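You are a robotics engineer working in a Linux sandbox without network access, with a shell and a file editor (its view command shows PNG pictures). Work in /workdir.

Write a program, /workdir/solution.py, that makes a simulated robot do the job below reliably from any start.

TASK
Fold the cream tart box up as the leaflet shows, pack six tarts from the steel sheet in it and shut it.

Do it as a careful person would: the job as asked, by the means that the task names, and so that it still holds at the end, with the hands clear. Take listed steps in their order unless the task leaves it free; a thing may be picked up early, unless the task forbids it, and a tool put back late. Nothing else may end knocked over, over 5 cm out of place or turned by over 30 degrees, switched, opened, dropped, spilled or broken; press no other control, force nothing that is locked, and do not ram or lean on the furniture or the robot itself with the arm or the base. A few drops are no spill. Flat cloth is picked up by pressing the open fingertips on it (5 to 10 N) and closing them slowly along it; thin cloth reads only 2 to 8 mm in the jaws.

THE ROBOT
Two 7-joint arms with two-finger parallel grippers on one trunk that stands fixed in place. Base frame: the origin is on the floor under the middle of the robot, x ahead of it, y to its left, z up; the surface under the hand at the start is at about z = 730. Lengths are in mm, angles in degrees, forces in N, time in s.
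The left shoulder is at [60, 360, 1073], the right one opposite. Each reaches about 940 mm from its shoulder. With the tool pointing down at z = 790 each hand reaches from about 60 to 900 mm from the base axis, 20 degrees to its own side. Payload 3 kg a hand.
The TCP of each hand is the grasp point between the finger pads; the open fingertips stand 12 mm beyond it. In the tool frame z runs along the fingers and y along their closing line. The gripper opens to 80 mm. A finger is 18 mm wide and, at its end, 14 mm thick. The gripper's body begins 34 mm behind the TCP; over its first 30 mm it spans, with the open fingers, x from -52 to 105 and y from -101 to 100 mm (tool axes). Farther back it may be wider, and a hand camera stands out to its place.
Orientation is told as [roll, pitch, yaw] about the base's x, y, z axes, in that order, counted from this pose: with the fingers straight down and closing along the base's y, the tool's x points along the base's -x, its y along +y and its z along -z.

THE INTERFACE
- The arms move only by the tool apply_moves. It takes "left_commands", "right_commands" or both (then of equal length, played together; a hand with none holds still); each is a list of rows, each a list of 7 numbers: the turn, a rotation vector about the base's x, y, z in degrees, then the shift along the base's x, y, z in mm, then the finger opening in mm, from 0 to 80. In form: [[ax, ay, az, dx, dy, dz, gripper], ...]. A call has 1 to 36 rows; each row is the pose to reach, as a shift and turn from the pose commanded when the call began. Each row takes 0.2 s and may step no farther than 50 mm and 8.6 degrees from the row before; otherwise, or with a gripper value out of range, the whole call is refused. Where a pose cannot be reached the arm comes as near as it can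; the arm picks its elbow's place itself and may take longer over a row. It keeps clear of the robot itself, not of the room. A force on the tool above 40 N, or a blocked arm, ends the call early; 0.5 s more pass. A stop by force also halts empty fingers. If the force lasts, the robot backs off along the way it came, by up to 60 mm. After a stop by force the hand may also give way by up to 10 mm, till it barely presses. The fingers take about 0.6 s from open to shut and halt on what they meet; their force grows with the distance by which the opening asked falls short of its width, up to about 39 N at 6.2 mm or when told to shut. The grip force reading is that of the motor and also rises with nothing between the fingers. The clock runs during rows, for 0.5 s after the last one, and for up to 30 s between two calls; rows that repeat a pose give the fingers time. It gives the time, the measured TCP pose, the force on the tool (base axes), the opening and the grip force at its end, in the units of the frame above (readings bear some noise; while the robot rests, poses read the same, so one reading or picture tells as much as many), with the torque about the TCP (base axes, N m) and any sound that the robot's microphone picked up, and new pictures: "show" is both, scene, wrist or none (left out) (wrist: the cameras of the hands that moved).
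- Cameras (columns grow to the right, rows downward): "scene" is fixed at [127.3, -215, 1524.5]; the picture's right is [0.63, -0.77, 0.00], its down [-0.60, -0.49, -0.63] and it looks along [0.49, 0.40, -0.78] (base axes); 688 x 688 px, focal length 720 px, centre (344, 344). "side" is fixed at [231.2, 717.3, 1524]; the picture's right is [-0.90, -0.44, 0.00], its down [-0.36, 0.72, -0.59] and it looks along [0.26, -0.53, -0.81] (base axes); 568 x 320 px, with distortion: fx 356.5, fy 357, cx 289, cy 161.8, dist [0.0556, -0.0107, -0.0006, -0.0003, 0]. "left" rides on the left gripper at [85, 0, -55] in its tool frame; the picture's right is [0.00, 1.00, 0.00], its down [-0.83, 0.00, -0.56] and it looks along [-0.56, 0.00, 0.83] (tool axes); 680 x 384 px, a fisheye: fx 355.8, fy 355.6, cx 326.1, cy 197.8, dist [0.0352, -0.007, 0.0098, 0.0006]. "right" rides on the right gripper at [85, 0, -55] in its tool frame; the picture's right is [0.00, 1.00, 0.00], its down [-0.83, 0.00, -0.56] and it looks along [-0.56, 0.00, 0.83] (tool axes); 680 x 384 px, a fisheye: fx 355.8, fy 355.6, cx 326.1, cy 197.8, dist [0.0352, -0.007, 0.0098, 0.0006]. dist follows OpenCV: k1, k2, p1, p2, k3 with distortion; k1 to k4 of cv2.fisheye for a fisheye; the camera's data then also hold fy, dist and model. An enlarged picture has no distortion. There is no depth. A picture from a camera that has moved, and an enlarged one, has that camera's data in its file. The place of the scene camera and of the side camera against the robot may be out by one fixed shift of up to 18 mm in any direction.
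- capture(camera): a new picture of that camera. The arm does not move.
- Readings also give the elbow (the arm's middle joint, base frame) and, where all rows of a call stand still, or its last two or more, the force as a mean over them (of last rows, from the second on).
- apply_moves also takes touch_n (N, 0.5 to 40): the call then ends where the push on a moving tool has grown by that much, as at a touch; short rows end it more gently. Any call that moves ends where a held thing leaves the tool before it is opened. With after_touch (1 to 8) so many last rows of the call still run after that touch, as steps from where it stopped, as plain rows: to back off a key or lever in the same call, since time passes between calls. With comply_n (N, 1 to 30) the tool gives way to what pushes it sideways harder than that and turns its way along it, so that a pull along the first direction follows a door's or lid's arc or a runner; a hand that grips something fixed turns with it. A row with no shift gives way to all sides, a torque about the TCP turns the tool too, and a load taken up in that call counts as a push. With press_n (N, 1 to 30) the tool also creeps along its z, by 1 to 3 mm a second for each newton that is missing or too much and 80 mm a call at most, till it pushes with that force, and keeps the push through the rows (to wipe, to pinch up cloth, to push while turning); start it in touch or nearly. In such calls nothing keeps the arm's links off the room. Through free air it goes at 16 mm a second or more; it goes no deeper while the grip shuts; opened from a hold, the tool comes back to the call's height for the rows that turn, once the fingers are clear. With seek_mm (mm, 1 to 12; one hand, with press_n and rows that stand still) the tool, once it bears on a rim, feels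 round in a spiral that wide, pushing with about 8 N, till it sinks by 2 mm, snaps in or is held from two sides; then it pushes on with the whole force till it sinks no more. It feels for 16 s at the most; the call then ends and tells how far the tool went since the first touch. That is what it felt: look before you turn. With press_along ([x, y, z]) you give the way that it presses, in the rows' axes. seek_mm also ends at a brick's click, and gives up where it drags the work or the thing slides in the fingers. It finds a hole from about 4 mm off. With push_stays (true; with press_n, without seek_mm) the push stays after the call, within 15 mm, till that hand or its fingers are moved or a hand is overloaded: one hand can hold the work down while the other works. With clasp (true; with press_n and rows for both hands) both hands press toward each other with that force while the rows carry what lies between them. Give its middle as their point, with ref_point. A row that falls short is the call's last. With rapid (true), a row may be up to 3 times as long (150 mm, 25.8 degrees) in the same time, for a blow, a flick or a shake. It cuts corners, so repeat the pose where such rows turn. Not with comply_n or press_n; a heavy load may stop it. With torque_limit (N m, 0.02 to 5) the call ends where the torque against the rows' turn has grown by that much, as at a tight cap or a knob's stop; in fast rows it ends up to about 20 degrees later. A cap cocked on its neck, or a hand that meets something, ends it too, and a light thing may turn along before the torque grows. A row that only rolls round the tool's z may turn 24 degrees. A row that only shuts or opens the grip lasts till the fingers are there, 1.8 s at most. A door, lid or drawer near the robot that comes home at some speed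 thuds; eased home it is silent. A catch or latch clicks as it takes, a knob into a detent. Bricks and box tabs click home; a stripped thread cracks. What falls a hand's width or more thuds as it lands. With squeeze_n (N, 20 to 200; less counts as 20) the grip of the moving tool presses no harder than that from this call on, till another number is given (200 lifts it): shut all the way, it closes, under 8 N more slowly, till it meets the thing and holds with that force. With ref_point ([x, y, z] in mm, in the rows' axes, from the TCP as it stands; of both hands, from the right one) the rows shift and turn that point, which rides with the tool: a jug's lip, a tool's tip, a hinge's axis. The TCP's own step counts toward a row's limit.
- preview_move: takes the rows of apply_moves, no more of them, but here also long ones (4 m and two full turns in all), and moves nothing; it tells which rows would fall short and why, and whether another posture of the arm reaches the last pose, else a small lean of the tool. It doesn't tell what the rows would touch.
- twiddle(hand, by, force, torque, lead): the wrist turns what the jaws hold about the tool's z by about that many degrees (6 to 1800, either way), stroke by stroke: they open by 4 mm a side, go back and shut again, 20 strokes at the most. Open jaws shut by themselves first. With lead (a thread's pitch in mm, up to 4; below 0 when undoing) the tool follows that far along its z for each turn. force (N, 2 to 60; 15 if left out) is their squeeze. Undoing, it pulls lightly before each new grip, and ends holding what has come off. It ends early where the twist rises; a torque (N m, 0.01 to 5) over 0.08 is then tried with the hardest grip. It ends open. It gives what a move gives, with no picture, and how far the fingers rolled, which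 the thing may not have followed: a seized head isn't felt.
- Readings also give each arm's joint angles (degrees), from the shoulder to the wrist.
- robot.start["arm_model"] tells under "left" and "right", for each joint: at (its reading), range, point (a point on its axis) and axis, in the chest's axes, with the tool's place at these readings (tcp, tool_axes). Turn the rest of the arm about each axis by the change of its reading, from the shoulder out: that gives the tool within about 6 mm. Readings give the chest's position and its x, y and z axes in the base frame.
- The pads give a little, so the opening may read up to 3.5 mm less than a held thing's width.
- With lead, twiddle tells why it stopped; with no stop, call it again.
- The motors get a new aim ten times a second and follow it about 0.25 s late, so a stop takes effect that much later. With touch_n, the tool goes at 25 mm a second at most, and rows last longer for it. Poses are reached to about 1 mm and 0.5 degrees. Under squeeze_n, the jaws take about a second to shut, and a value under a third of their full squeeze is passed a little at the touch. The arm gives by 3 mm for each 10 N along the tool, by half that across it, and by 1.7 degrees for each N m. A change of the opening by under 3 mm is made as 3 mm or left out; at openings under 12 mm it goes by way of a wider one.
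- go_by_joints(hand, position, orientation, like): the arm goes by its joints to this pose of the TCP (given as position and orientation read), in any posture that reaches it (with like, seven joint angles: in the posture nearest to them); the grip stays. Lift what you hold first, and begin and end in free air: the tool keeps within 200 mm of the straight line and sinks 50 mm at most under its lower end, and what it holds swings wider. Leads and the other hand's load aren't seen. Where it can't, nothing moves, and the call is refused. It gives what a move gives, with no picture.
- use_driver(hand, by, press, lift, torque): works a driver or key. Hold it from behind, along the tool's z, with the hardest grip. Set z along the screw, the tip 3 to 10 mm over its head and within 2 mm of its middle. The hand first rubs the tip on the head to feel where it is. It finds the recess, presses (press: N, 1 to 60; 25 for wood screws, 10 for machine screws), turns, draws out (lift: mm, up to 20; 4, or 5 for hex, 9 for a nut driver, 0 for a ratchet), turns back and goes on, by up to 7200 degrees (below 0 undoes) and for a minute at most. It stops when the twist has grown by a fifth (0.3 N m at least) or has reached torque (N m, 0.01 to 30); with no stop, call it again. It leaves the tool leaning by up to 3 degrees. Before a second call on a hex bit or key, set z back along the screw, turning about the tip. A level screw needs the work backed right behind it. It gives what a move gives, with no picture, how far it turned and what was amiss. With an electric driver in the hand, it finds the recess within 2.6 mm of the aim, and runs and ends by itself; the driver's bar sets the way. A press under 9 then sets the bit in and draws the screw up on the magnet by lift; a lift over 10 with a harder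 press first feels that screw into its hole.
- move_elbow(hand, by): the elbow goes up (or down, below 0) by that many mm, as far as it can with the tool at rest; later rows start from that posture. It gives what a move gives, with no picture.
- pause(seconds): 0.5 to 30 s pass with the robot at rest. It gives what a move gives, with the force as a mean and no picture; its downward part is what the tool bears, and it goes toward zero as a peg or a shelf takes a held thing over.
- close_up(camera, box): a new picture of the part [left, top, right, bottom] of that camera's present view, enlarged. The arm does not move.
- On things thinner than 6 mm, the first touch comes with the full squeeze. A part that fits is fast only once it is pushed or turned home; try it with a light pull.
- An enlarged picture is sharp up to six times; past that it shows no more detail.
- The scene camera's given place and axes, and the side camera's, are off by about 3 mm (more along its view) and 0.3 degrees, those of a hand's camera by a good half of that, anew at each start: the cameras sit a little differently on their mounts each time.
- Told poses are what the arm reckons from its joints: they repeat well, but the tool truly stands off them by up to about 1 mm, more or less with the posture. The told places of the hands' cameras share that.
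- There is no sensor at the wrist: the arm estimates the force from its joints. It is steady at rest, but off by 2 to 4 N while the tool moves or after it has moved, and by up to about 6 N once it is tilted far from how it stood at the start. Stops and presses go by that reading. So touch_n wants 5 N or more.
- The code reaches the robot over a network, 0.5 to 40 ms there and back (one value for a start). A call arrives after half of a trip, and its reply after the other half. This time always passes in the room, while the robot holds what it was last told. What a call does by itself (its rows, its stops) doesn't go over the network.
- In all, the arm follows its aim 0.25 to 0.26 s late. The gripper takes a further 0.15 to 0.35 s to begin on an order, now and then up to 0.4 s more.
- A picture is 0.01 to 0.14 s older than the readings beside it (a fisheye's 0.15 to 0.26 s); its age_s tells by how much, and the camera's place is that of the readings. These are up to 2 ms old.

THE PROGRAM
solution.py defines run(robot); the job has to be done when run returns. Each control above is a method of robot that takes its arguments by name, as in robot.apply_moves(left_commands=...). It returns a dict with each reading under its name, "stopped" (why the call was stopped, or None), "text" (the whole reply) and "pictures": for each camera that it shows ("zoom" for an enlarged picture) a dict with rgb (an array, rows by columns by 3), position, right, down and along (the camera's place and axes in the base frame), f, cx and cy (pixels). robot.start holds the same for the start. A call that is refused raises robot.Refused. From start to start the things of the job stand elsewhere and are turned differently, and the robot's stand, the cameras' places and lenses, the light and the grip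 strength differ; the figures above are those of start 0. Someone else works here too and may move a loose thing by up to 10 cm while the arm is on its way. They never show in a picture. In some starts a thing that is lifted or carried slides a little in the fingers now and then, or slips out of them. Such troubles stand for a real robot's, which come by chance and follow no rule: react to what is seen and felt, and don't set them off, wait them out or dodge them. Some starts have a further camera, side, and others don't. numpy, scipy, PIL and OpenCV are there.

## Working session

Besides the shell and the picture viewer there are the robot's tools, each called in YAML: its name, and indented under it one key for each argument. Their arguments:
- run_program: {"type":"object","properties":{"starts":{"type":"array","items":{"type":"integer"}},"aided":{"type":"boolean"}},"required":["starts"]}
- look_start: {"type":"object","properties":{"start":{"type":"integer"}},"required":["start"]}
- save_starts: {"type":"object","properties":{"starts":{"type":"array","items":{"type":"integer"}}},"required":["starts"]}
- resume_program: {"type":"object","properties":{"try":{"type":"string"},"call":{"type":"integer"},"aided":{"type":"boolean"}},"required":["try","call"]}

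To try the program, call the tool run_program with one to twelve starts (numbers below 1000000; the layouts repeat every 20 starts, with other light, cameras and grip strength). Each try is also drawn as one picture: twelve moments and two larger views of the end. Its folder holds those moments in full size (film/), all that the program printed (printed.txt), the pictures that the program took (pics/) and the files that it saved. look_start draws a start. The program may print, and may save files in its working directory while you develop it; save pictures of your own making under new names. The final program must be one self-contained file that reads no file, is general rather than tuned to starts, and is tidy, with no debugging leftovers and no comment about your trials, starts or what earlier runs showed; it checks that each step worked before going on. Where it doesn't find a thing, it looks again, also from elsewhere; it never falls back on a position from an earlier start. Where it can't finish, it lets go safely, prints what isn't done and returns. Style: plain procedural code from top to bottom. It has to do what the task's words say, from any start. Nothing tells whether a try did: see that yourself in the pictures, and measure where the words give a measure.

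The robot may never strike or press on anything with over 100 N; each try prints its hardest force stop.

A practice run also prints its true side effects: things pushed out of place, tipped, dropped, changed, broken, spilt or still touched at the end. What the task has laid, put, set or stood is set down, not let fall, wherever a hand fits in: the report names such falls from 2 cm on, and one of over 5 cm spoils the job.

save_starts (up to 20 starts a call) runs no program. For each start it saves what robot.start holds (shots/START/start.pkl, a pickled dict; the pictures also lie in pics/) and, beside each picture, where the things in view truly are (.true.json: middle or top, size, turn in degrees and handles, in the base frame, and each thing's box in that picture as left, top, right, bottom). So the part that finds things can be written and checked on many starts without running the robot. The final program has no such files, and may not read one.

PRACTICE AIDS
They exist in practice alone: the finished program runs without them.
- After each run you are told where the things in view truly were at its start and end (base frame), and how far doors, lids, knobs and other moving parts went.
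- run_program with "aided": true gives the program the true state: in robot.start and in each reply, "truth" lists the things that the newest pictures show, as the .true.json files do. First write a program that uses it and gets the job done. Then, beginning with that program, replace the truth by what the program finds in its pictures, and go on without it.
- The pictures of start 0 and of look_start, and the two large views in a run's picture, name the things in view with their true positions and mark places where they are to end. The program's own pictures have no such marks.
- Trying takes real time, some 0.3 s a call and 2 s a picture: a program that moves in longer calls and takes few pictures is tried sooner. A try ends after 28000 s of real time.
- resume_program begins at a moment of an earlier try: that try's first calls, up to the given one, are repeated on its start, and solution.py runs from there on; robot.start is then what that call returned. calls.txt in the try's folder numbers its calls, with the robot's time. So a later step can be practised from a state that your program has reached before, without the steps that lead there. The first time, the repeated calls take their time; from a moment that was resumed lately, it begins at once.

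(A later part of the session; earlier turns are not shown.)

```bash
cd /workdir; d=runs/143_start193; sed -n '/STEP 7/,$p' $d/log.txt | grep -v ' fit ' | cut -c1-250 | head -14; c=$(grep 'STEP 7' $d/log.txt | awk '{print $1}'); awk -v c=$c '$1>c && $1<c+36' $d/moves.txt | cut -c1-200; echo; for s in 180 199; do d=runs/143_start$s;  c=$(grep 'STEP 7' $d/log.txt | awk '{print $1}'); awk -v c=$c '$1>c+8 && $1<c+20' $d/moves.txt | cut -c1-200; echo; done; for d in runs/143_*; do grep -B3 '!! stopped' $d/log.txt | grep -o 'STEP.*'; done | sort | uniq -c
```

```text
 274   520 STEP 7 front wall
 274   520   room [20. 11.] 20
 289   538   pushed 13 [ -0. -18.   3.]
 310   580   located moved 4.2 (485.2 214.8 2.6) ls=83 lbe=86 lfe=86 rs=87 rbe=86 rfe=86 fw=16 | TRUE (484 215 2 t0) fw=1 ls=82 wt=38 rs=88 lfe=84 lbe=83 rfe=84 rbe=89
 310   580   room [20. 11.] 20
 325   600   pushed 13 [ -2. -15.  14.]
 347   643   located moved 3.0 (486.8 213.9 3.3) ls=83 lbe=86 lfe=86 rs=87 rbe=86 rfe=86 fw=17 | TRUE (486 214 3 t0) fw=1 ls=82 wt=38 rs=88 lfe=83 lbe=83 rfe=84 rbe=89
 347   643   room [20. 11.] 20
 362   663   pushed 13 [ -3. -13.  13.]
 383   706   located moved 2.0 (487.8 212.9 3.7) ls=82 lbe=86 lfe=86 rs=87 rbe=86 rfe=86 fw=16 | TRUE (487 213 4 t0) fw=1 ls=82 wt=38 rs=87 lfe=83 lbe=83 rfe=84 rbe=89
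 383   706   room [20. 11.] 20
 398   724   pushed 13 [ -2. -13.  12.]
 412   753    !! stopped in row 1 (left hand): the force on the tool passed its limit at 40 N (the readings are from after the stop); the commanded pose is now the mea []
 420   767   located moved 4.0 (489.9 211.4 4.7) ls=82 lbe=86 lfe=86 rs=86 rbe=86 rfe=86 fw=17 | TRUE (489 211 5 t0) ls=82 wt=42 rs=87 lfe=83 lbe=83 rfe=84 rbe=89 iw=1
275 524.1 go L* [24.5 97.2 81.5] F [-1.   1.3 -1.6] g79.9/0.0 tl 0 ey 352 | R* [-104.6 -278.8   80.1] F [ 0.8 -0.5 -0.4] g13.9/0.0 tl -4 ey -243 | 
276 525.6 go L* [25.5 98.2 81. ] F [-0.9  0.7 -1.4] g79.9/0.0 tl 0 ey 351 | R* [ -17.5 -204.9   79.8] F [-0.1 -0.2 -1.5] g13.9/0.0 tl -6 ey -195 | 
280 527.4 press_down L* [24.5 97.2  8.6] F [-2.5  1.7 -0.5] g79.9/0.1 tl 2 ey 350 | R [ -17.7 -205.    79.9] F [-0.4 -0.2 -1.8] g13.9/0.1 tl -6 ey -195 | 
281 528.9 press_down L* [24.4 97.   5.6] F [-8.5 -0.8 18.9] g79.9/0.1 tl 2 ey 350 | R [ -18.2 -205.4   80.1] F [-0.4 -0.1 -1.8] g13.9/0.1 tl -6 ey -195 | 
282 529.6 press_down L* [24.5 97.   5.5] F [-9.3 -0.9 22. ] g79.9/0.1 tl 2 ey 350 | R [ -18.2 -205.4   80.2] F [-0.3 -0.2 -1.8] g13.9/0.0 tl -6 ey -195 | 
283 531.3 skim_height L [24.5 97.   5.5] F [-9.2 -1.2 22.5] g79.9/0.1 tl 2 ey 350 | R* [ -18.6 -195.8    2.9] F [ 0.5 -1.5  0.6] g13.9/0.0 tl -6 ey -161 | 
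284 533.2 skim_height L [24.5 97.   5.5] F [-8.7 -0.9 21.7] g79.9/0.0 tl 2 ey 350 | R* [ -18.9 -195.1    0.4] F [-2.5 -1.3  5.5] g13.9/0.0 tl -6 ey -160 | 
285 534.4 skim_height L [24.6 97.   5.5] F [-9.  -1.1 21.9] g79.9/0.1 tl 2 ey 350 | R* [ -18.2 -195.4    1.6] F [ 0.2 -0.3 -0.3] g13.9/0.0 tl -6 ey -160 | 
286 536.1 push_edge L [25.8 98.5  5.4] F [-5.3  1.4 20.8] g79.9/0.0 tl 2 ey 351 | R* [ -17.6 -189.1    0.9] F [ -1.1 -11.2   2.4] g11.6/0.0 tl -6 ey -157 | 
287 536.8 push_edge L [26.1 99.3  5.4] F [-5.2  3.4 20.2] g79.9/0.1 tl 2 ey 351 | R* [ -17.8 -187.7    1.1] F [ -0.1 -13.4   2.6] g10.9/0.0 tl -6 ey -157 | 
288 537.5 push_edge L [26.2 99.8  5.4] F [-4.6  4.6 19.7] g79.9/0.1 tl 2 ey 351 | R* [ -17.9 -187.     1.1] F [ -0.5 -15.1   3. ] g10.6/0.1 tl -6 ey -156 | 
289 538.3 push_edge L [ 26.7 100.9   5.4] F [-4.2  6.5 19.5] g79.9/0.0 tl 2 ey 351 | R* [ -17.6 -185.5    1.1] F [ -0.2 -17.7   3.1] g9.9/0.1 tl -7 ey -155 | 
290 541.8 lift_front_edge L [ 26.7 101.8   5.5] F [-3.7  7.9 19.6] g79.9/0.1 tl 2 ey 351 | R* [ -17.8 -162.1   48.4] F [ 2.1 -5.2  1.9] g12.9/0.1 tl -0 ey -192 | 
291 544.1 lift_front_edge L [ 26.7 101.2   5.5] F [-3.8  6.6 19.9] g79.9/0.1 tl 2 ey 351 | R* [ -19.4 -198.     4.2] F [-0.5  1.8  3.6] g13.2/0.0 tl 2 ey -192 | 
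292 545.1 ease_pin L* [ 26.9 100.3   5.7] F [-2.2  5.5 15.3] g79.9/0.1 tl 2 ey 351 | R [ -19.3 -198.     4.2] F [-1.1  1.5  3.9] g13.2/0.2 tl 2 ey -192 | 
293 553.2 roll_front L [26.8 99.9  5.6] F [-2.6  4.5 15.8] g79.9/0.0 tl 2 ey 351 | R* [-68.8 -71.   52.7] F [ 0.6 -0.   0.2] g38.0/0.1 tl -1 ey -155 | 
294 555.9 roll_front L [26.8 99.9  5.7] F [-2.5  4.4 15.5] g79.9/0.1 tl 2 ey 351 | R* [-68.2 -71.8  10.4] F [ 1.1 -0.4  1. ] g38.0/0.0 tl -6 ey -122 | 
295 557.2 lock_front L [26.8 99.8  5.7] F [-2.4  4.3 15.3] g79.9/0.0 tl 2 ey 351 | R* [-68.5 -65.4  10.2] F [ 0.3 -0.6 -0.6] g24.8/0.0 tl -6 ey -118 | 
296 558.6 lock_front L [26.8 99.8  5.7] F [-2.4  4.6 15.3] g79.9/0.2 tl 2 ey 351 | R* [-67.8 -66.9  10.7] F [ 0.7 -0.  -0.1] g17.8/0.0 tl -6 ey -119 | 
297 559.9 lock_front L [26.8 99.8  5.7] F [-2.5  4.5 15.3] g79.9/0.1 tl 2 ey 351 | R* [-68.7 -70.1  12.4] F [ 1.4  0.1 -0.9] g10.9/0.0 tl -6 ey -121 | 
298 561.2 lock_front L [26.1 98.4  5.6] F [-3.4  2.2 15.9] g79.9/0.1 tl 2 ey 351 | R* [-67.7 -72.2  16.8] F [1.4 2.9 0.2] g2.6/22.0 tl -6 ey -123 | 
299 562.3 lock_front L [26.1 98.4  5.7] F [-3.3  2.3 15.7] g79.9/0.1 tl 2 ey 351 | R* [-68.1 -73.6  15.2] F [ 0.8 -0.4 -0.5] g7.6/0.1 tl -6 ey -123 | 
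300 564.5 lock_front L [26.1 98.4  5.6] F [-3.2  2.3 15.8] g79.9/0.2 tl 2 ey 351 | R* [-68.6 -73.6   4. ] F [ 0.4 -1.8 -0.8] g7.6/0.0 tl -7 ey -117 | 
301 565.6 lock_front L [26.1 98.4  5.7] F [-3.3  2.3 15.8] g79.9/0.0 tl 2 ey 351 | R* [-68.7 -73.4   6.6] F [-0.3  0.1 -0.4] g30.4/0.0 tl -7 ey -118 | 
302 566.3 leave_front L* [26.1 98.4  5.7] F [-3.2  2.3 10.8] g79.9/0.1 tl 2 ey 351 | R [-68.6 -73.4   6.5] F [-0.4  0.  -0.3] g30.4/0.0 tl -7 ey -118 | 
303 569.2 leave_front L [26.  97.   5.6] F [-2.9  0.5 11.7] g79.9/0.0 tl 2 ey 351 | R* [-68.5 -73.8  61.3] F [ 0.8 -1.4 -1.2] g79.9/0.1 tl -7 ey -139 | 
304 571.4 leave_front L [26.  97.   5.6] F [-2.4  0.4 10.9] g79.9/0.0 tl 2 ey 351 | R* [ -68.7 -178.8   85.5] F [ 2.4 -0.4 -0.1] g79.9/0.1 tl -5 ey -197 | 
305 572.3 lift_off L* [24.6 97.   9.9] F [-2.1  1.7 -0.3] g79.9/0.1 tl 2 ey 351 | R [ -68.5 -178.7   85.2] F [ 2.3 -0.3  0. ] g79.9/0.0 tl -5 ey -196 | 
306 575.0 let_go L* [24.8 97.2 89.7] F [-0.3  1.6 -3.1] g79.9/0.1 tl -0 ey 351 | R* [ -68.3 -179.    90.5] F [ 0.9 -1.1  1.1] g79.9/0.1 tl -5 ey -199 | 
307 576.3 lift_to L [24.8 96.9 89.7] F [ 1.   1.2 -1.2] g79.9/0.1 tl -0 ey 351 | R* [-110.7 -247.8   90. ] F [-0.3 -1.7 -0.3] g79.9/0.1 tl -3 ey -240 | 
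308 580.4 go L* [ -0.3 198.9 280.1] F [-2.5  0.1 -2.3] g79.9/0.0 tl 1 ey 363 | R* [ -8.6 -70.3 279.9] F [ 0.6 -1.2 -0.1] g79.9/0.2 tl -4 ey -202 | 

320 601.8 skim_height L [25.6 97.3  6.2] F [-3.4 -2.2 22.9] g79.8/0.0 tl 4 ey 384 | R* [ -18.1 -195.8    2.2] F [-0.7 -2.   0.2] g14.4/0.1 tl -5 ey -146 | 
321 603.7 skim_height L [25.6 97.3  6.2] F [-3.2 -2.2 23.2] g79.8/0.0 tl 4 ey 384 | R* [ -17.6 -195.2    0.3] F [ 0.3 -3.4  8.6] g14.1/0.0 tl -5 ey -146 | 
322 604.8 skim_height L [25.6 97.3  6.2] F [-3.6 -2.2 23.4] g79.8/0.1 tl 4 ey 384 | R* [ -17.8 -195.4    0.4] F [ 0.5 -2.   1.4] g14.4/0.2 tl -5 ey -146 | 
323 606.5 push_edge L [26.5 99.   6.4] F [-3.2  1.4 24. ] g79.8/0.1 tl 4 ey 384 | R* [ -17.5 -190.2    0.4] F [ -3.7 -15.2   4.3] g12.5/0.0 tl -6 ey -143 | 
324 607.2 push_edge L [26.7 99.4  6.4] F [-3.   2.6 24.1] g79.8/0.1 tl 4 ey 384 | R* [ -17.6 -189.5    0.4] F [ -2.9 -17.8   4.9] g12.2/0.1 tl -6 ey -143 | 
325 610.8 lift_front_edge L [ 27.3 100.9   6.1] F [-1.7  5.2 23.7] g79.8/0.0 tl 4 ey 384 | R* [ -17.5 -168.6   46.8] F [ 0.  -8.1  0.6] g13.7/0.0 tl 0 ey -176 | 
326 613.1 lift_front_edge L [ 27.3 100.9   6.1] F [-1.9  5.2 23.3] g79.8/0.1 tl 4 ey 384 | R* [ -18.3 -198.1    4. ] F [-1.5  1.1  3.8] g14.1/0.0 tl 2 ey -174 | 
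327 614.0 ease_pin L* [ 27.3 100.4   6.2] F [ 0.2  4.9 15.5] g79.8/0.0 tl 4 ey 384 | R [ -18.2 -198.1    4. ] F [-1.4  0.8  3.9] g14.1/0.1 tl 2 ey -174 | 
328 622.1 roll_front L [27.3 99.8  6.5] F [-0.6  2.2 16.5] g79.8/0.1 tl 4 ey 384 | R* [-67.4 -69.5  54.9] F [-0.   0.2  4.5] g38.4/0.7 tl -2 ey -135 | 
329 624.8 roll_front L [27.3 99.8  6.5] F [-0.2  2.  15.8] g79.8/0.2 tl 4 ey 384 | R* [-68.4 -69.7  11.5] F [-1.4  1.4  3.9] g38.4/1.1 tl -7 ey -104 | 
330 626.1 lock_front L [27.3 99.5  6.5] F [-0.2  1.5 15.7] g79.8/0.1 tl 4 ey 384 | R* [-68.4 -64.8  10.3] F [-2.1  1.7  3. ] g25.1/1.8 tl -7 ey -102 | 

236 445.2 skim_height L [24.5 98.   5.9] F [-6.1 -4.1 20.8] g80.0/0.1 tl 2 ey 338 | R* [ -17.9 -195.5    3.1] F [-3.  -2.1  0.8] g14.1/0.1 tl 1 ey -202 | 
237 447.1 skim_height L [24.6 98.   5.9] F [-5.3 -3.9 19.8] g80.0/0.0 tl 2 ey 338 | R* [ -18.2 -195.1    0. ] F [-3.1 -3.4  5.9] g14.2/0.1 tl 1 ey -201 | 
238 448.2 skim_height L [24.6 98.   5.9] F [-5.6 -4.  20. ] g80.0/0.0 tl 2 ey 338 | R* [ -18.3 -195.3    1.2] F [-3.1 -1.8 -0.6] g14.1/0.0 tl 1 ey -202 | 
239 449.9 push_edge L [25.8 99.8  5.9] F [-2.9  1.3 18.6] g80.0/0.1 tl 2 ey 339 | R* [ -17.8 -188.8    0.2] F [ -3.  -14.5   1.6] g12.2/0.1 tl 1 ey -198 | 
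240 450.7 push_edge L [ 26.1 100.3   5.9] F [-2.2  2.4 18.1] g80.0/0.1 tl 2 ey 339 | R* [ -17.7 -188.2    0. ] F [ -3.3 -15.4   2.2] g11.8/0.1 tl 1 ey -197 | 
241 451.4 push_edge L [ 26.4 101.3   6.2] F [-1.6  4.3 17.6] g80.0/0.1 tl 2 ey 339 | R* [ -17.9 -187.     0. ] F [ -2.6 -17.7   3. ] g11.4/0.1 tl 1 ey -197 | 
242 454.9 lift_front_edge L [ 26.4 101.9   5.8] F [-0.7  5.2 17.6] g80.0/0.0 tl 2 ey 339 | R* [ -17.8 -164.4   47.3] F [-1.1 -8.5 -0.1] g13.3/0.1 tl 8 ey -235 | 
243 457.2 lift_front_edge L [ 26.4 101.8   5.8] F [-1.3  5.1 18. ] g80.0/0.0 tl 2 ey 339 | R* [ -18.1 -198.7    3.6] F [-0.6 -1.4  1.1] g13.9/0.1 tl 9 ey -239 | 
244 458.1 ease_pin L* [ 26.5 101.    6. ] F [ 1.1  4.2 11.4] g80.0/0.0 tl 2 ey 339 | R [ -18.1 -198.7    3.6] F [-0.3 -1.9  1. ] g14.1/0.0 tl 8 ey -238 | 
245 466.3 roll_front L [ 26.4 100.    6. ] F [1.1 2.4 8.2] g80.0/0.2 tl 2 ey 339 | R* [-67.9 -69.2  56.4] F [-3.4 -2.3  6.1] g38.4/0.4 tl 7 ey -195 | 
246 469.0 roll_front L [26.3 99.5  6. ] F [0.5 1.  8.8] g80.0/0.0 tl 2 ey 339 | R* [-68.1 -68.9  12.9] F [-1.1 -0.   2.4] g38.5/1.1 tl 2 ey -156 | 
```

```bash
cd /workdir && cmp solution.py old/solution_run134.py && echo same && diff -r src src_ctx18b; wc -l src/*.py solution.py
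```

```text
same
diff -r src/e_fold.py src_ctx18b/e_fold.py
128,132c128,130
< # An ear's angle, how far in from the side and out from the ear's crease the fingertips then are, and how high.
< # Half way round they rise a little and draw toward the side, which lifts the ear over the crease and the slot under it.
< EAR_WAY = np.array([(-60, -60, 45, 14), (-25, -25, 45, 14), (-10, -20.4, 59, 14), (6, -5, 59.4, 13), (25, 10, 55, 11),
<                     (48, 26, 47, 10), (62, 33, 41, 10), (74, 33.5, 34, 11.3), (86, 33, 26.5, 12.6), (100, 32, 19.5, 14),
<                     (120, 32, 9.5, 13.5), (138, 27.5, 0, 13)]).T
---
> # An ear's angle, and how far in from the side and out from the ear's crease the fingertips then are.
> EAR_WAY = np.array([(-60, -60, 45), (-25, -25, 45), (-10, -20.4, 59), (6, -5, 59.4), (25, 9, 55), (48, 22, 46), (62, 27, 39),
>                     (74, 31.5, 32.7), (86, 33.5, 26), (105, 32.5, 17.8), (120, 29, 11.5), (135, 23.5, 6.1), (143, 20.5, 3.7)]).T
136c134
< def behind_ear(part, angle, z=None):
---
> def behind_ear(part, angle, z=14):
138c136
<     inward, outward, height = (np.interp(angle, EAR_WAY[0], way) for way in EAR_WAY[1:])
---
>     inward, outward = (np.interp(angle, EAR_WAY[0], way) for way in EAR_WAY[1:])
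140c138
<     return at((part['x'] * (91.5 - inward), part['y'] * (73.5 + outward), z or height), axes, 4)
---
>     return at((part['x'] * (91.5 - inward), part['y'] * (73.5 + outward), z), axes, 4)
   267 src/a_motion.py
   346 src/b_vision.py
   183 src/c_plan.py
   271 src/d_look.py
   294 src/e_fold.py
   267 src/f_pack.py
   158 src/g_run.py
    34 src/t_guard.py
    62 src/t_guard2.py
    23 src/t_survey.py
     7 src/t_x.py
   104 src/z_dev.py
  1784 solution.py
  3800 total
```

```bash
cd /workdir && cat src/e_fold.py
```

```text
# ---------------------------------------------------------------- folding

def press_down(hand, pin, newtons=24):
    """Pin the card to the table."""
    work(hand, [raised(pin, 3)], mm=15)
    S['pinning'] = hand
    idle = reading(hand, 'contact_force')[2]
    depth = 0.29 * newtons
    work(hand, [raised(pin, -depth)], mm=2.1)
    force = max(reading(hand, 'contact_force')[2] - idle, 1)
    work(hand, [raised(pin, -depth * np.clip(newtons / force, 1, 2))], mm=2.1)
    S['pinned at'] = measured(hand)[0]


def ease_pin(hand):
    """Take about 10 N off the pinning hand."""
    move(hand, [raised(S['aim'][hand], 3)], mm=2)


def follow_pin(hand):
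    """Allow for the card having slid as far as the pinning hand has given way."""
    (dx, dy, _), S['pinned at'] = measured(hand)[0] - S['pinned at'], measured(hand)[0]
    S['box'] = {**S['box'], 'x': S['box']['x'] + dx, 'y': S['box']['y'] + dy}


def lift_off(hand, pin):
    """Take the pinning hand off the card and raise both hands clear of it."""
    work(hand, [raised(pin, 4)], mm=4)
    S['pinning'] = None
    let_go()


def skim_height(hand, pose, gap):
    """Feel for the table under a pose of height 0. Gives the aim at which the fingertips clear it by a gap."""
    work(hand, [raised(pose, 2.5)], mm=15)
    work(hand, [raised(pose, -2.2)], mm=0.7)
    z = tip_height(hand) + gap
    work(hand, [raised(pose, z)] * 3)
    return 2 * z - tip_height(hand)


def push_edge(hand, pose, out):
    """From a pose at an edge, push on it with about 17 N. Gives how far the aim then lies beyond the edge."""
    idle = box_force(hand) @ out
    for depth in (7, 9, 11, 13):
        work(hand, [(pose[0] - out * depth, *pose[1:])], mm=2.2)
        if box_force(hand) @ out - idle > 15:
            break
    return depth


def flap(name, hand, crease, out, length, opening, top, hold, pin):
    """A flap that one hand bends to an angle and holds there for some seconds, while the other pins the card."""
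    return {'name': name, 'hand': hand, 'crease': np.array([*crease, 0.0]), 'out': out, 'length': length,
            'opening': opening, 'top': top, 'hold': hold, 'pin': pin}


def pin_at(x, y, camera_side, lean=0):
    return at((x, y, CARD), leaning(camera_side, lean), 80, (9 * np.sign(lean), 0, TIP[2]))


SIDES = [flap('left side', 'left', (91.5, 25), X, 45, 60, 153, 20, pin_at(-62, -40, -X, 18)),
         flap('right side', 'right', (-91.5, -25), -X, 45, 60, 153, 20, pin_at(62, 40, X))]
WINGS = [flap('left wing', 'left', (86.6, 205), X, 37, 36, 155, 12, pin_at(-58, 205, -X, 18)),
         flap('right wing', 'right', (-86.6, 205), -X, 37, 36, 155, 12, pin_at(64, 230, X, 18))]
TUCK = flap('tuck', 'left', (0, 264.5), Y, 36.5, 60, 116, 12, pin_at(0, 133, -Y, 20))
BACK = flap('back wall', 'left', (0, 76.5), Y, 188, 60, 90, 8, on_side('right', 12, 0, -25))


def by_flap(part, distance, z, lean=0):
    """The inner edges of the fingertips at a distance out from a flap's crease and at a height."""
    return at(part['crease'] + part['out'] * distance + Z * z, leaning(part['out'], lean), part['opening'], TIP_FRONT)


def under_flap(part, angle, overlap=9):
    """The fingers behind the edge of a flap that stands at an angle."""
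    lean = min(15, 178 - angle)
    slope, length = max(angle, 90 - lean), part['length']
    if angle < 90:
        overlap = min(overlap, (length * sin(angle) - 2 - 18 * sin(lean)) / sin(slope))
    return by_flap(part, length * cos(angle) + CARD / 2 * sin(angle) - overlap * cos(slope),
                   length * sin(angle) + CARD / 2 * (1 - cos(angle)) - overlap * sin(slope), lean)


def pinned(hand, pin, poses):
    """The stances of a fold: a hand at each of its poses while the other is on the card, and lifted before and after."""
    return ([{hand: poses[0], OTHER[hand]: raised(pin, 75)}] + [{hand: pose, OTHER[hand]: pin} for pose in poses]
            + [{hand: poses[-1], OTHER[hand]: raised(pin, 85)}])


def flap_stances(part):
    edge = part['length'] + 5
    return pinned(part['hand'], part['pin'], [by_flap(part, edge, 75), by_flap(part, edge, 0), by_flap(part, edge, 7, 15),
                                              under_flap(part, part['top']), by_flap(part, 26, 85)])


def fold_flap(part):
    """Push on the flap's edge and lift it by friction, get under it, bend it well over and hold it."""
    hand, pinning, length = part['hand'], OTHER[part['hand']], part['length']
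    hover({hand: by_flap(part, length + 5, 75), pinning: raised(part['pin'], 72)}, ahead=flap_stances(part))
    press_down(pinning, part['pin'])
    z = skim_height(hand, by_flap(part, length + 5, 0), 0.7)
    depth = push_edge(hand, by_flap(part, length, z), part['out'])
    work(hand, [by_flap(part, length * cos(angle) - depth, z + length * sin(angle), min(15, 2.3 * angle))
                for angle in np.r_[1, 2.5, 4, 6, 8, 11:56:4, 55, 55, 55, 55, 55]])
    work(hand, [by_flap(part, length * cos(angle) + out, length * sin(angle), 15) for angle, out in ((48, -5), (42, 2), (30, 8))]
         + [by_flap(part, length + 7, 7, 15)], mm=5)
    follow_pin(pinning)
    ease_pin(pinning)
    work(hand, [by_flap(part, length - 3, 6.5, 15)], mm=3)
    work(hand, [under_flap(part, angle) for angle in np.r_[24:61:4, np.linspace(67, part['top'], 13)]])
    pause(part['hold'])
    work(hand, [under_flap(part, angle) for angle in np.linspace(part['top'] - 10, 70, 8)]
         + [by_flap(part, 22, 45, 8), by_flap(part, 26, 75)])
    lift_off(pinning, part['pin'])


def ear(side, end, hand, pin):
    return {'name': f'{side} {end} ear', 'hand': hand, 'x': SIDE[side], 'y': 1 if end == 'back' else -1, 'pin': pin}


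EARS = [ear('right', 'back', 'right', pin_at(25, 240, Y, 20)), ear('left', 'back', 'left', pin_at(-64, -107, -X)),
        ear('right', 'front', 'right', pin_at(64, 170, X)), ear('left', 'front', 'right', pin_at(64, 170, X))]


# An ear's angle, how far in from the side and out from the ear's crease the fingertips then are, and how high.
# Half way round they rise a little and draw toward the side, which lifts the ear over the crease and the slot under it.
EAR_WAY = np.array([(-60, -60, 45, 14), (-25, -25, 45, 14), (-10, -20.4, 59, 14), (6, -5, 59.4, 13), (25, 10, 55, 11),
                    (48, 26, 47, 10), (62, 33, 41, 10), (74, 33.5, 34, 11.3), (86, 33, 26.5, 12.6), (100, 32, 19.5, 14),
                    (120, 32, 9.5, 13.5), (138, 27.5, 0, 13)]).T
EAR_SPLAY = -13


def behind_ear(part, angle, z=None):
    """The nearly shut fingers behind an ear that is turned in by an angle."""
    inward, outward, height = (np.interp(angle, EAR_WAY[0], way) for way in EAR_WAY[1:])
    axes = leaning(-X, -part['x'] * np.interp(angle, [50, 90], [20, 0]))
    return at((part['x'] * (91.5 - inward), part['y'] * (73.5 + outward), z or height), axes, 4)


def ear_stances(part):
    turning = [behind_ear(part, angle) for angle in (-15, 10, 50, 90, 138)]
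    return pinned(part['hand'], part['pin'], [behind_ear(part, EAR_SPLAY - 20, 80), *turning, behind_ear(part, 62, 85)])


def fold_ear(part):
    """Come down outside an ear, however far it is splayed and its side leans out, and sweep it well round."""
    hand, pinning, box = part['hand'], OTHER[part['hand']], S['box']
    outside = min(box[part['name']], EAR_SPLAY) - 20 - 0.8 * max(0, 87 - box[PANELS[part['name']][0]])
    hover({hand: behind_ear(part, outside, 80), pinning: raised(part['pin'], 72)}, ahead=ear_stances(part))
    press_down(pinning, part['pin'], 16)
    work(hand, [behind_ear(part, outside)], mm=15)
    work(hand, [behind_ear(part, angle) for angle in np.r_[-25, -10:138:10, 138]], mm=15)
    pause(8)
    work(hand, [behind_ear(part, angle) for angle in np.r_[125:62:-15, 62]] + [behind_ear(part, 62, 75)])
    lift_off(pinning, part['pin'])


FRONT_PIN = pin_at(25, 106, Y, 20)
FRONT_CREASE, FRONT_EDGE = -76.5, -170.2


def by_front(x, y, z, lean=0, opening=38):
    """The outer face of the finger that is nearer to the box, at its tip."""
    return at((x, y, z), rot(X, lean) @ leaning(-X), opening, (0, opening / 2 + 14, TIP[2]))


def front_stances():
    return pinned('right', FRONT_PIN, [by_front(-18, FRONT_EDGE - 14, 80, 0, 14), by_front(-18, FRONT_EDGE - 8, 0, 0, 14),
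                                       by_front(-68, FRONT_EDGE - 14, 5.5), rolling(90, 20), rolling(90, 55),
                                       propping(-81, 34, 30, 38), by_front(-68, -38, 10), pinching(-74, 62, 80)])


def lift_front_edge():
    z = skim_height('right', by_front(-18, FRONT_EDGE - 4, 0, 0, 14), 0.6)
    radius = FRONT_CREASE - FRONT_EDGE - push_edge('right', by_front(-18, FRONT_EDGE, z, 0, 14), -Y)
    work('right', [by_front(-18, FRONT_CREASE - np.sqrt(radius ** 2 - h ** 2), z + h, min(10, 1.8 * h), 14)
                   for h in (0.7, 2, 3.5, 5.5, 8, 11, 14, 18, 22, 26, 30, 35, 40, 45, 50)])
    work('right', [by_front(-18, FRONT_CREASE - np.sqrt(93.8 ** 2 - h ** 2), h - 9, 10, 14) for h in (45, 35, 25)]
         + [by_front(-18, FRONT_EDGE - 8, 6, 10, 14)], mm=8)


def rolling(wall, curl):
    """The fingertip near the inner wall's end, with the front wall at an angle and the rest curled in by another."""
    return by_front(-68, FRONT_CREASE - 45.2 * cos(wall) - 40 * cos(wall + curl) - CARD / 2 * sin(wall + curl),
                    1.5 + 45.2 * sin(wall) + 40 * sin(wall + curl) - CARD / 2 * cos(wall + curl), 10)


def propping(y, z, lean, opening):
    """The inner edge of the rear fingertip, while the other finger reaches over the front wall."""
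    return at((-68, y, z), rot(X, lean) @ leaning(-X), opening, (0, -opening / 2, TIP[2]))


def propping_way():
    """Poses that turn a well curled inner wall down. It is too slack to take the front wall along, so the rear finger props that up."""
    down = ((34, 26, 38), (35, 22, 35), (36, 18, 35), (36, 14, 32), (37, 10, 32), (33, 8.5, 32), (29, 7, 32), (25, 5.5, 32),
            (21, 4, 32), (17, 2.5, 28), (13, 1, 28), (10, 0, 28))
    return ([propping(-215, 60, 10, 38)] * 3 + [propping(y, 34, 30, 38) for y in np.linspace(-150, -81, 15)]
            + [propping(-81, *step) for step in down])


def rolling_way(curl):
    """Poses that raise the front wall and turn the inner wall down, from as far as it is curled already."""
    if curl > 35:
        return propping_way()
    outside = by_front(-68, FRONT_EDGE - 14, 5.5)
    if curl < 15:
        up = [by_front(-68, FRONT_CREASE - 96.5 * cos(a) - CARD / 2 * sin(a) + 1.5, max(5.5, 96.5 * sin(a) - 9.5),
                       np.interp(a, [10, 30], [0, 10])) for a in np.r_[6:51:4, 55:91:5]]
    else:
        up = [rolling(a, curl) for a in np.linspace(10, 90, 17)]
    down = [by_front(-68, -38.5, z, np.interp(z, [15, 37], [0, 10])) for z in (53, 49, 45, 41, 37, 33, 29, 25, 20, 15, 10)]
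    return [opened(outside, 14), outside, outside] + up + [rolling(90, a) for a in np.arange(7.5, 76, 7.5) if a > curl] + down


def pinching(y, z, opening):
    return at((-68, y, z), leaning(-X), opening)


def lock_front():
    """Pinch the double wall shut and stroke its tabs down into the slots."""
    work('right', [pinching(-65.5, 10, 25)] * 4, soft=2, squeeze_n=200)
    for z in (10, 12, 14, 16, 18, 18):
        gap = S['reply']['right_finger_gap']
        if gap > 14:
            work('right', [pinching(-79.8 + gap / 2, z, gap - 7)] * 4, soft=2)
    work('right', [pinching(-73.5, 16, 0)] * 4, soft=2)
    work('right', [pinching(-73.5, 15, 7.5)] * 3, soft=2)
    work('right', [pinching(-73.5, 3.5, 7.5)], mm=1.5, soft=2)
    work('right', [pinching(-74, 6, 30)] * 3, soft=2)


def leave_front():
    """Give the front wall room to spring back, so that it cannot cling to the rising fingers."""
    work('left', [raised(FRONT_PIN, -4)], mm=2)
    pose, height = S['aim']['right'], tip_height('right')
    if height < 50 and to_box(pose[0])[1] > -90:
        pose = opened(pose, 80)
    move('right', [pose] * 4 + [raised(pose, max(0, 62 - height))], mm=15, soft=2)
    work('right', [by_front(-68, -125, 85, 0, pose[2])], mm=15)


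def roll_front():
    """Raise the front wall, roll the inner wall over the ears and lock it."""
    box = S['box']
    hover({'right': by_front(-18, FRONT_EDGE - 14, 80, 0, 14), 'left': raised(FRONT_PIN, 75)}, ahead=front_stances())
    press_down('left', FRONT_PIN)
    try:
        if box.get('front wall', 0) < 20:
            lift_front_edge()
        ease_pin('left')
        work('right', rolling_way(box.get('wall top', 0) + box.get('inner wall', 0)), mm=15, soft=2)
        lock_front()
    finally:
        leave_front()
    lift_off('left', FRONT_PIN)


def on_rim(z):
    return at((0, -70, z), leaning(-Y), 80)


def press_front():
    """Press the rolled wall down over both its tabs."""
    hover({'right': on_rim(80)})
    work('right', [on_rim(53)], mm=15)
    work('right', [on_rim(39)] * 3, mm=1.5)
    work('right', [on_rim(53)], mm=4)
    work('right', [on_rim(90)], mm=20)


def back_stances():
    return pinned('left', BACK['pin'], [by_flap(BACK, 215, 75), by_flap(BACK, 215, 0), by_flap(BACK, 203, 12, 15),
                                        under_flap(BACK, 90, 15), by_flap(BACK, 205, 215, 15)])


def raise_back():
    """Lift the lid at its far end and swing it up with the back wall, while the other hand holds a side."""
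    hover({'left': by_flap(BACK, 215, 75), 'right': on_side('right', 80, y=-25)}, ahead=back_stances())
    pinch_side('right', -25)
    work('right', [BACK['pin']], mm=1.5)
    z = skim_height('left', by_flap(BACK, 215, 0), 1.2)
    work('left', [by_flap(BACK, 194, z)], mm=6)
    work('left', [by_flap(BACK, 185.4, z)], mm=2.2)
    work('left', [by_flap(BACK, 185.4 * cos(angle), z + 185.4 * sin(angle), min(15, 2 * angle))
                  for angle in np.r_[0.4, 1, 2, 3, 4, 6, 8, 10:41:3]])
    work('left', [by_flap(BACK, 185.4 * cos(angle), z + 185.4 * sin(angle), 15) for angle in (35, 30, 25, 20, 15, 10, 6)]
         + [by_flap(BACK, 203, 12, 15)])
    work('left', [under_flap(BACK, angle, 15) for angle in np.r_[8:65:4, 66:91:4]])
    pause(BACK['hold'])
    work('left', [under_flap(BACK, angle, 15) for angle in range(84, 35, -6)] + [by_flap(BACK, 205, 95, 15), by_flap(BACK, 205, 215, 15)])
    release_side('right', -25)
```

```bash
cd /workdir && cp src/e_fold.py old/e_fold_ctx19_experimental.py && cp src_ctx18b/e_fold.py src/e_fold.py && cat src/g_run.py src/z_dev.py dev.py
```

```text
# ---------------------------------------------------------------- the job

TRIES = 8
FOLD_YAWS, LID_YAWS = (0, 95), (-5, 15)
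LOCKED_FRONT = {'front wall': 89, 'wall top': 84, 'inner wall': 95, 'left side': 89, 'right side': 89}


def attempt(stances, later, yaws, action, *arguments):
    """Make room for a step and run it; where it meets trouble, free the hands. Tells whether it ran through."""
    try:
        make_room(stances, later, yaws)
        action(*arguments)
        return True
    except Trouble as trouble:
        print('Trouble:', trouble)
        if isinstance(trouble, OutOfReach):
            S['shunned'].append(box_place())
        let_go()
        return False


def do_flap(part, least, later, yaws):
    name = part['name']
    ears = [ear for ear, panel in PANELS.items() if panel[0] == name]
    choices = [{name: angle, **dict.fromkeys(ears, EAR_SPLAY if angle > 60 else 0)}
               for angle in (least + 10, least + 20, least, least - 12, 40, 25, 10, 0)]
    for _ in range(TRIES):
        through = attempt(flap_stances(part), later, yaws, fold_flap, part)
        locate(choices)
        if through and S['box'][name] >= least:
            return
    raise Unfinished(f'the {name} does not stay up')


def do_ear(part, later):
    name = part['name']
    for _ in range(TRIES):
        through = attempt(ear_stances(part), later, FOLD_YAWS, fold_ear, part)
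        moved = locate([{name: angle} for angle in (86, 40, 20, 0, EAR_SPLAY)])
        if through and moved < 12 and S['box'][name] > 60:
            return
    raise Unfinished(f'the {name} is not folded in')


def front_is_up():
    return S['box'].get('front wall') == LOCKED_FRONT['front wall']


def do_front():
    loose = [{'front wall': a, 'wall top': b, 'inner wall': c}
             for a, b, c in ((70, 60, 60), (51, 52, 63), (55, 55, 45), (50, 45, 15), (52, 30, 4), (50, 10, 4), (48, 0, 0),
                             (35, 0, 0), (20, 0, 0), (10, 0, 0), (0, 0, 0))]
    S['clicks'] = 0
    for _ in range(TRIES):
        for hand in HANDS:
            if S['box'].get('front wall', 0) > 20 and S['box'][hand + ' side'] < 83:
                attempt([{hand: on_side(hand)}], front_stances(), FOLD_YAWS, straighten_side, hand)
                locate()
        if not (S['clicks'] and front_is_up()):
            attempt(front_stances(), [], FOLD_YAWS, roll_front)
            locate([LOCKED_FRONT] + loose)
        if front_is_up():
            through = attempt([{'right': on_rim(45)}], [], (-90, 120), press_front)
            locate([LOCKED_FRONT] + loose)
            if through and S['clicks'] and front_is_up():
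                return
    raise Unfinished('the front wall is not locked')


def do_back(later):
    for _ in range(TRIES):
        through = attempt(back_stances(), later, LID_YAWS, raise_back)
        locate([{'back wall': angle, 'lid': 4} for angle in (35, 42, 50, 28, 20, 10, 0)])
        if through and S['box']['back wall'] + S['box']['lid'] > 30:
            return
    raise Unfinished('the back wall does not stay up')


def do_tarts():
    """Pack the tarts one by one; after each miss the next grip is a little narrower."""
    spots, misses = [], 0
    for _ in range(16):
        inside, outside = look_at_tarts()
        if len(inside) >= 6:
            S['sheet top'] = 10
            return
        if outside:
            taken = [to_box([*tart, TABLE])[:2] for tart in inside]
            if len(inside) < min(len(spots), 6 - len(outside)):
                taken += spots
            spot = free_spot(taken)
            if attempt(pack_stances(), shut_stances(), LID_YAWS, pack_tart, outside, spot, TART_GRIP - min(misses, 3)):
                spots, misses = spots + [spot[:2]], 0
            else:
                misses += 1
    raise Unfinished('not all six tarts are packed')


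def do_lid():
    for _ in range(TRIES):
        through = attempt(shut_stances(), [], LID_YAWS, shut_lid)
        locate([{'back wall': a, 'lid': b} for a, b in ((88, 92), (84, 76), (75, 62), (63, 50), (58, 30), (50, 10), (35, 4))])
        if through and S['box']['back wall'] + S['box']['lid'] > 168:
            return
    raise Unfinished('the lid is not shut')


def do_edge():
    for _ in range(TRIES):
        if push_needed() < 15:
            return
        try:
            push_box(push_needed())
        except Trouble as trouble:
            print('Trouble:', trouble)
        let_go()
        locate()
    raise Unfinished("the box still overhangs the table's edge")


def steps():
    """The leaflet's steps in their order: each one's title, function and arguments."""
    walls = [flap_stances(part) for part in SIDES] + [ear_stances(part) for part in EARS] + [front_stances()]
    lid = back_stances() + pack_stances() + shut_stances()
    return ([('finding the blank and the tarts', survey)]
            + [(part['name'], do_flap, part, 70, sum(walls[i + 1:], []), FOLD_YAWS) for i, part in enumerate(SIDES)]
            + [(part['name'], do_ear, part, sum(walls[i + 3:], [])) for i, part in enumerate(EARS)]
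            + [('front wall', do_front)]
            + [(part['name'], do_flap, part, 78, flap_stances(WINGS[1]), FOLD_YAWS) for part in WINGS]
            + [('tuck', do_flap, TUCK, 54, lid, LID_YAWS), ('back wall', do_back, lid),
               ('packing the tarts', do_tarts), ('shutting the lid', do_lid),
               ("setting the box back from the table's edge", do_edge)])


def begin(robot):
    S.update(robot=robot, reply=robot.start, arms=robot.start['arm_model'], chest=np.array(robot.start['chest position']),
             clicks=0, pinning=None, mat={}, mount={hand: np.zeros(7) for hand in HANDS})
    S['at work'] = False
    S['shoulder'] = {hand: S['chest'] + S['arms'][hand]['point'][0] for hand in HANDS}
    S['aim'] = {hand: measured(hand) + (80,) for hand in HANDS}


def run(robot):
    begin(robot)
    todo = steps()
    try:
        while todo:
            _, action, *arguments = todo[0]
            S['shunned'] = []
            action(*arguments)
            todo.pop(0)
        print('The box is folded, packed and shut.')
    except (Trouble, Unfinished, robot.Refused) as reason:
        let_go()
        print('Stopped:', reason)
        print('Not done:', ', '.join(title for title, *_ in todo))


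# ---- development harness
import json, time, traceback
np.set_printoptions(precision=1, suppress=True, linewidth=200)
RESUME = None
LAST = 99
D = {'T': {}, 'n': 0, 'tarts': [], 'fmax': 0}
TN = {'lid flap': 'tuck'}
def log(*a):
    with open('log.txt', 'a') as f: print('%4d %5.0f' % (D['n'], S['reply'].get('time', 0)), *a, file=f)
def note(r):
    ts = r.get('truth') or []
    for t in ts:
        n = t['name'].replace('cream tart box ', '')
        n = n.replace('left', 'R').replace('right', 'left').replace('R', 'right').replace('lid wing', 'wing'); n = TN.get(n, n)
        D['T'][n] = t
    if any(t['name'] == 'tart' for t in ts): D['tarts'] = [t['centre'] for t in ts if t['name'] == 'tart']
class Spy:
    def __init__(s, r): s.r = r; s.start = r.start; s.Refused = r.Refused
    def __getattr__(s, k):
        def f(**kw):
            r = getattr(s.r, k)(**kw); D['n'] += 1; note(r)
            if k == 'preview_move' and 'fall short' in r['text']: log('   !! preview', r['text'][:260].replace('\n', ' '))
            if k == 'apply_moves':
                ls = [l[:150] for l in r['text'].split('\n') if 'short by' in l or 'sound' in l or 'heard' in l]
                if ls or r['stopped']: log('   !!', (r['stopped'] or '')[:150], ls)
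                with open('moves.txt', 'a') as o:
                    print(D['n'], '%.1f' % r['time'], [x.name for x in traceback.extract_stack() if x.name not in ('f', 'w', 'move_both', 'move', 'work')][-1], end=' ', file=o)
                    if 'box' in S:
                        keep = S['reply']; S['reply'] = r
                        for h in HANDS:
                            p, A = measured(h); print(h[0].upper() + ('*' if h + '_commands' in kw else ''), to_box(p + A @ TIP), 'F', box_force(h), 'g%.1f/%.1f' % (r[h + '_finger_gap'], r[h + '_finger_force']), 'tl %.0f ey %.0f' % (tilt_of(h), r[h + '_elbow'][1]), end=' | ', file=o)
                        S['reply'] = keep
                    print(file=o)
            return r
        return f
def tilt_of(h):
    m = S['arms'][h]; q = reading(h, 'joint angles'); P = np.array(m['point'], float); A = np.array(m['axis'], float)
    for i in range(6):
        R = rot(A[i], q[i] - m['at'][i]); P[i + 1:] = (P[i + 1:] - P[i]) @ R.T + P[i]; A[i + 1:] = A[i + 1:] @ R.T
    l = unit(P[5] - P[0]); lev = unit(np.cross(Z, l)); e = P[3] - P[0]
    return np.degrees(np.arctan2(e @ lev, e @ np.cross(l, lev))) * SIDE[h]
def short(n): return ''.join(w[0] for w in n.split()) if ' ' in n else n
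def boxstr(b): return '(%.1f %.1f %.1f) ' % (b['x'], b['y'], b['yaw']) + ' '.join('%s=%.0f' % (short(k), v) for k, v in b.items() if k not in PLACE and abs(v) > 0.5)
def truthstr():
    t = D['T'].get('cream tart box')
    if not t: return ''
    return 'TRUE (%d %d %d t%d) ' % (*t['centre'][:2], t['yaw'], t['tilt']) + ' '.join('%s=%.0f' % (short(k), v['now']) for k, v in D['T'].items() if abs(v.get('now', 0)) > 0.5)
def wrap(name, before=None, after=None):
    g = globals()[name]
    def w(*a, **k):
        if before: before(*a, **k)
        r = g(*a, **k)
        if after: after(r, *a, **k)
        return r
    w.__name__ = name; globals()[name] = w
wrap('fit', after=lambda r, *a, **k: D.update(fit=r))
wrap('contradiction', after=lambda r, views, box: log('     fit', boxstr({k: box[k] for k in PLACE}), 'n %d spread %.2f contra %.2f' % (D['fit'][1], D['fit'][2], r)))
wrap('locate', after=lambda r, *a, **k: log('  located', 'moved %.1f' % r, boxstr(S['box']), '|', truthstr()))
wrap('survey', after=lambda r: log('  survey', boxstr(S['box']), truthstr(), 'edge', S['edge'], 'wall', S['wall'], 'leaflet', np.array(S['leaflet']), np.array(S['sheet'][0]), np.array(S['sheet'][1]), S['mount']))
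wrap('confirm_place', after=lambda r, *a, **k: log('     fit hover %.1f' % distance_moved(D['fit'][0], S['box'])))
wrap('slide', before=lambda g: log('  slide to', g))
wrap('carry', before=lambda g, h: log('  carry to', g))
wrap('make_room', after=lambda r, st, la, y: log('  room', tilted_margins(st, [box_place()])[:, 0].round(), '%.0f' % step_margin(st, y, [box_place()])[0]))
wrap('push_edge', after=lambda r, h, p, o: log('  pushed', r, box_force(h).round()))
wrap('look_at_tarts', after=lambda r: log('  tarts in', [to_box([*t, 730])[:2].round().tolist() for t in r[0]], 'out', [t.round().tolist() for t in r[1]], 'TRUE', D['tarts']))
_print = print
def print(*a, **k):
    if 'file' not in k: log('PRINT', *[str(x)[:200] for x in a])
    _print(*a, **k)
_steps = steps
def plain(v):
    if isinstance(v, dict): return {k: plain(x) for k, x in v.items()}
    if isinstance(v, (list, tuple, np.ndarray)): return [plain(x) for x in v]
    return v.item() if isinstance(v, np.generic) else v
def steps():
    def noted(i, title, action):
        def f(*a):
            log('STEP', i, title)
            with open('state.jsonl', 'a') as o: _print(json.dumps({'step': i, 'call': D['n'], 'S': plain({k: v for k, v in S.items() if k not in ('robot', 'reply', 'aim', 'views')})}), file=o)
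            if i <= LAST: action(*a)
        return f
    return [(st[0], noted(i, st[0], st[1]), *st[2:]) for i, st in enumerate(_steps()) if not ((RESUME and i < RESUME['step']) or i > LAST + 1)]
_begin = begin
def begin(robot):
    robot = Spy(robot); note(robot.start)
    if not RESUME: return _begin(robot)
    S['clicks'] = 0; S['pinning'] = None; S['at work'] = False; S.update(RESUME['S']); D['n'] = RESUME['call']; S.update(robot=robot, reply=robot.start, chest=np.array(S['chest']))
    for k in ('mount', 'shoulder'): S[k] = {h: np.array(v) for h, v in S[k].items()}
    S['aim'] = {h: measured(h) + (min(80, robot.start[h + '_finger_gap']),) for h in HANDS}
_work = work
def tracing(names, least=6, cam='right', every=1, when=lambda: True, skip=0):
    global work
    def work(hand, poses, **k):
        if len(poses) < least or not when(): return _work(hand, poses, **k)
        if skip: _work(hand, poses[:skip], **k)
        for i in range(skip, len(poses), every):
            _work(hand, poses[i:i + every], **k)
            for c in cam.split(): S['robot'].capture(camera=c)
            p, A = measured(hand)
            log(' tr', hand[0], to_box(p + A @ TIP), 'F', box_force(hand).round(), ' '.join('%s=%.0f' % (short(n), D['T'][n]['now']) for n in names if n in D['T']))
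wrap('free_spot', after=lambda r, i: log('  spot', np.array(r)))
wrap('tart_is_held', after=lambda r: log('     fit held', r) if r else log('  NOT HELD', D['tarts']))
#!/usr/bin/env python3
"""dev.py [last] | dev.py RUN STEP [last]: build solution.py with the harness"""
import sys,glob,json,py_compile
s=''.join(open(f).read() for f in sorted(glob.glob('/workdir/src/[a-g]_*.py')))+open('/workdir/src/z_dev.py').read()
a=sys.argv[1:]
if len(a)>=2:
    d=glob.glob('/workdir/runs/'+a[0]+'*')[0]
    st=[j for j in map(json.loads,open(d+'/state.jsonl')) if j['step']==int(a[1])][0]
    s=s.replace('RESUME = None','RESUME = '+repr(st)); print(d.split('/')[-1],'call',st['call']); a=a[2:]
if a: s=s.replace('LAST = 99','LAST = '+a[0])
open('/workdir/solution.py','w').write(s); py_compile.compile('/workdir/solution.py',doraise=True)
```

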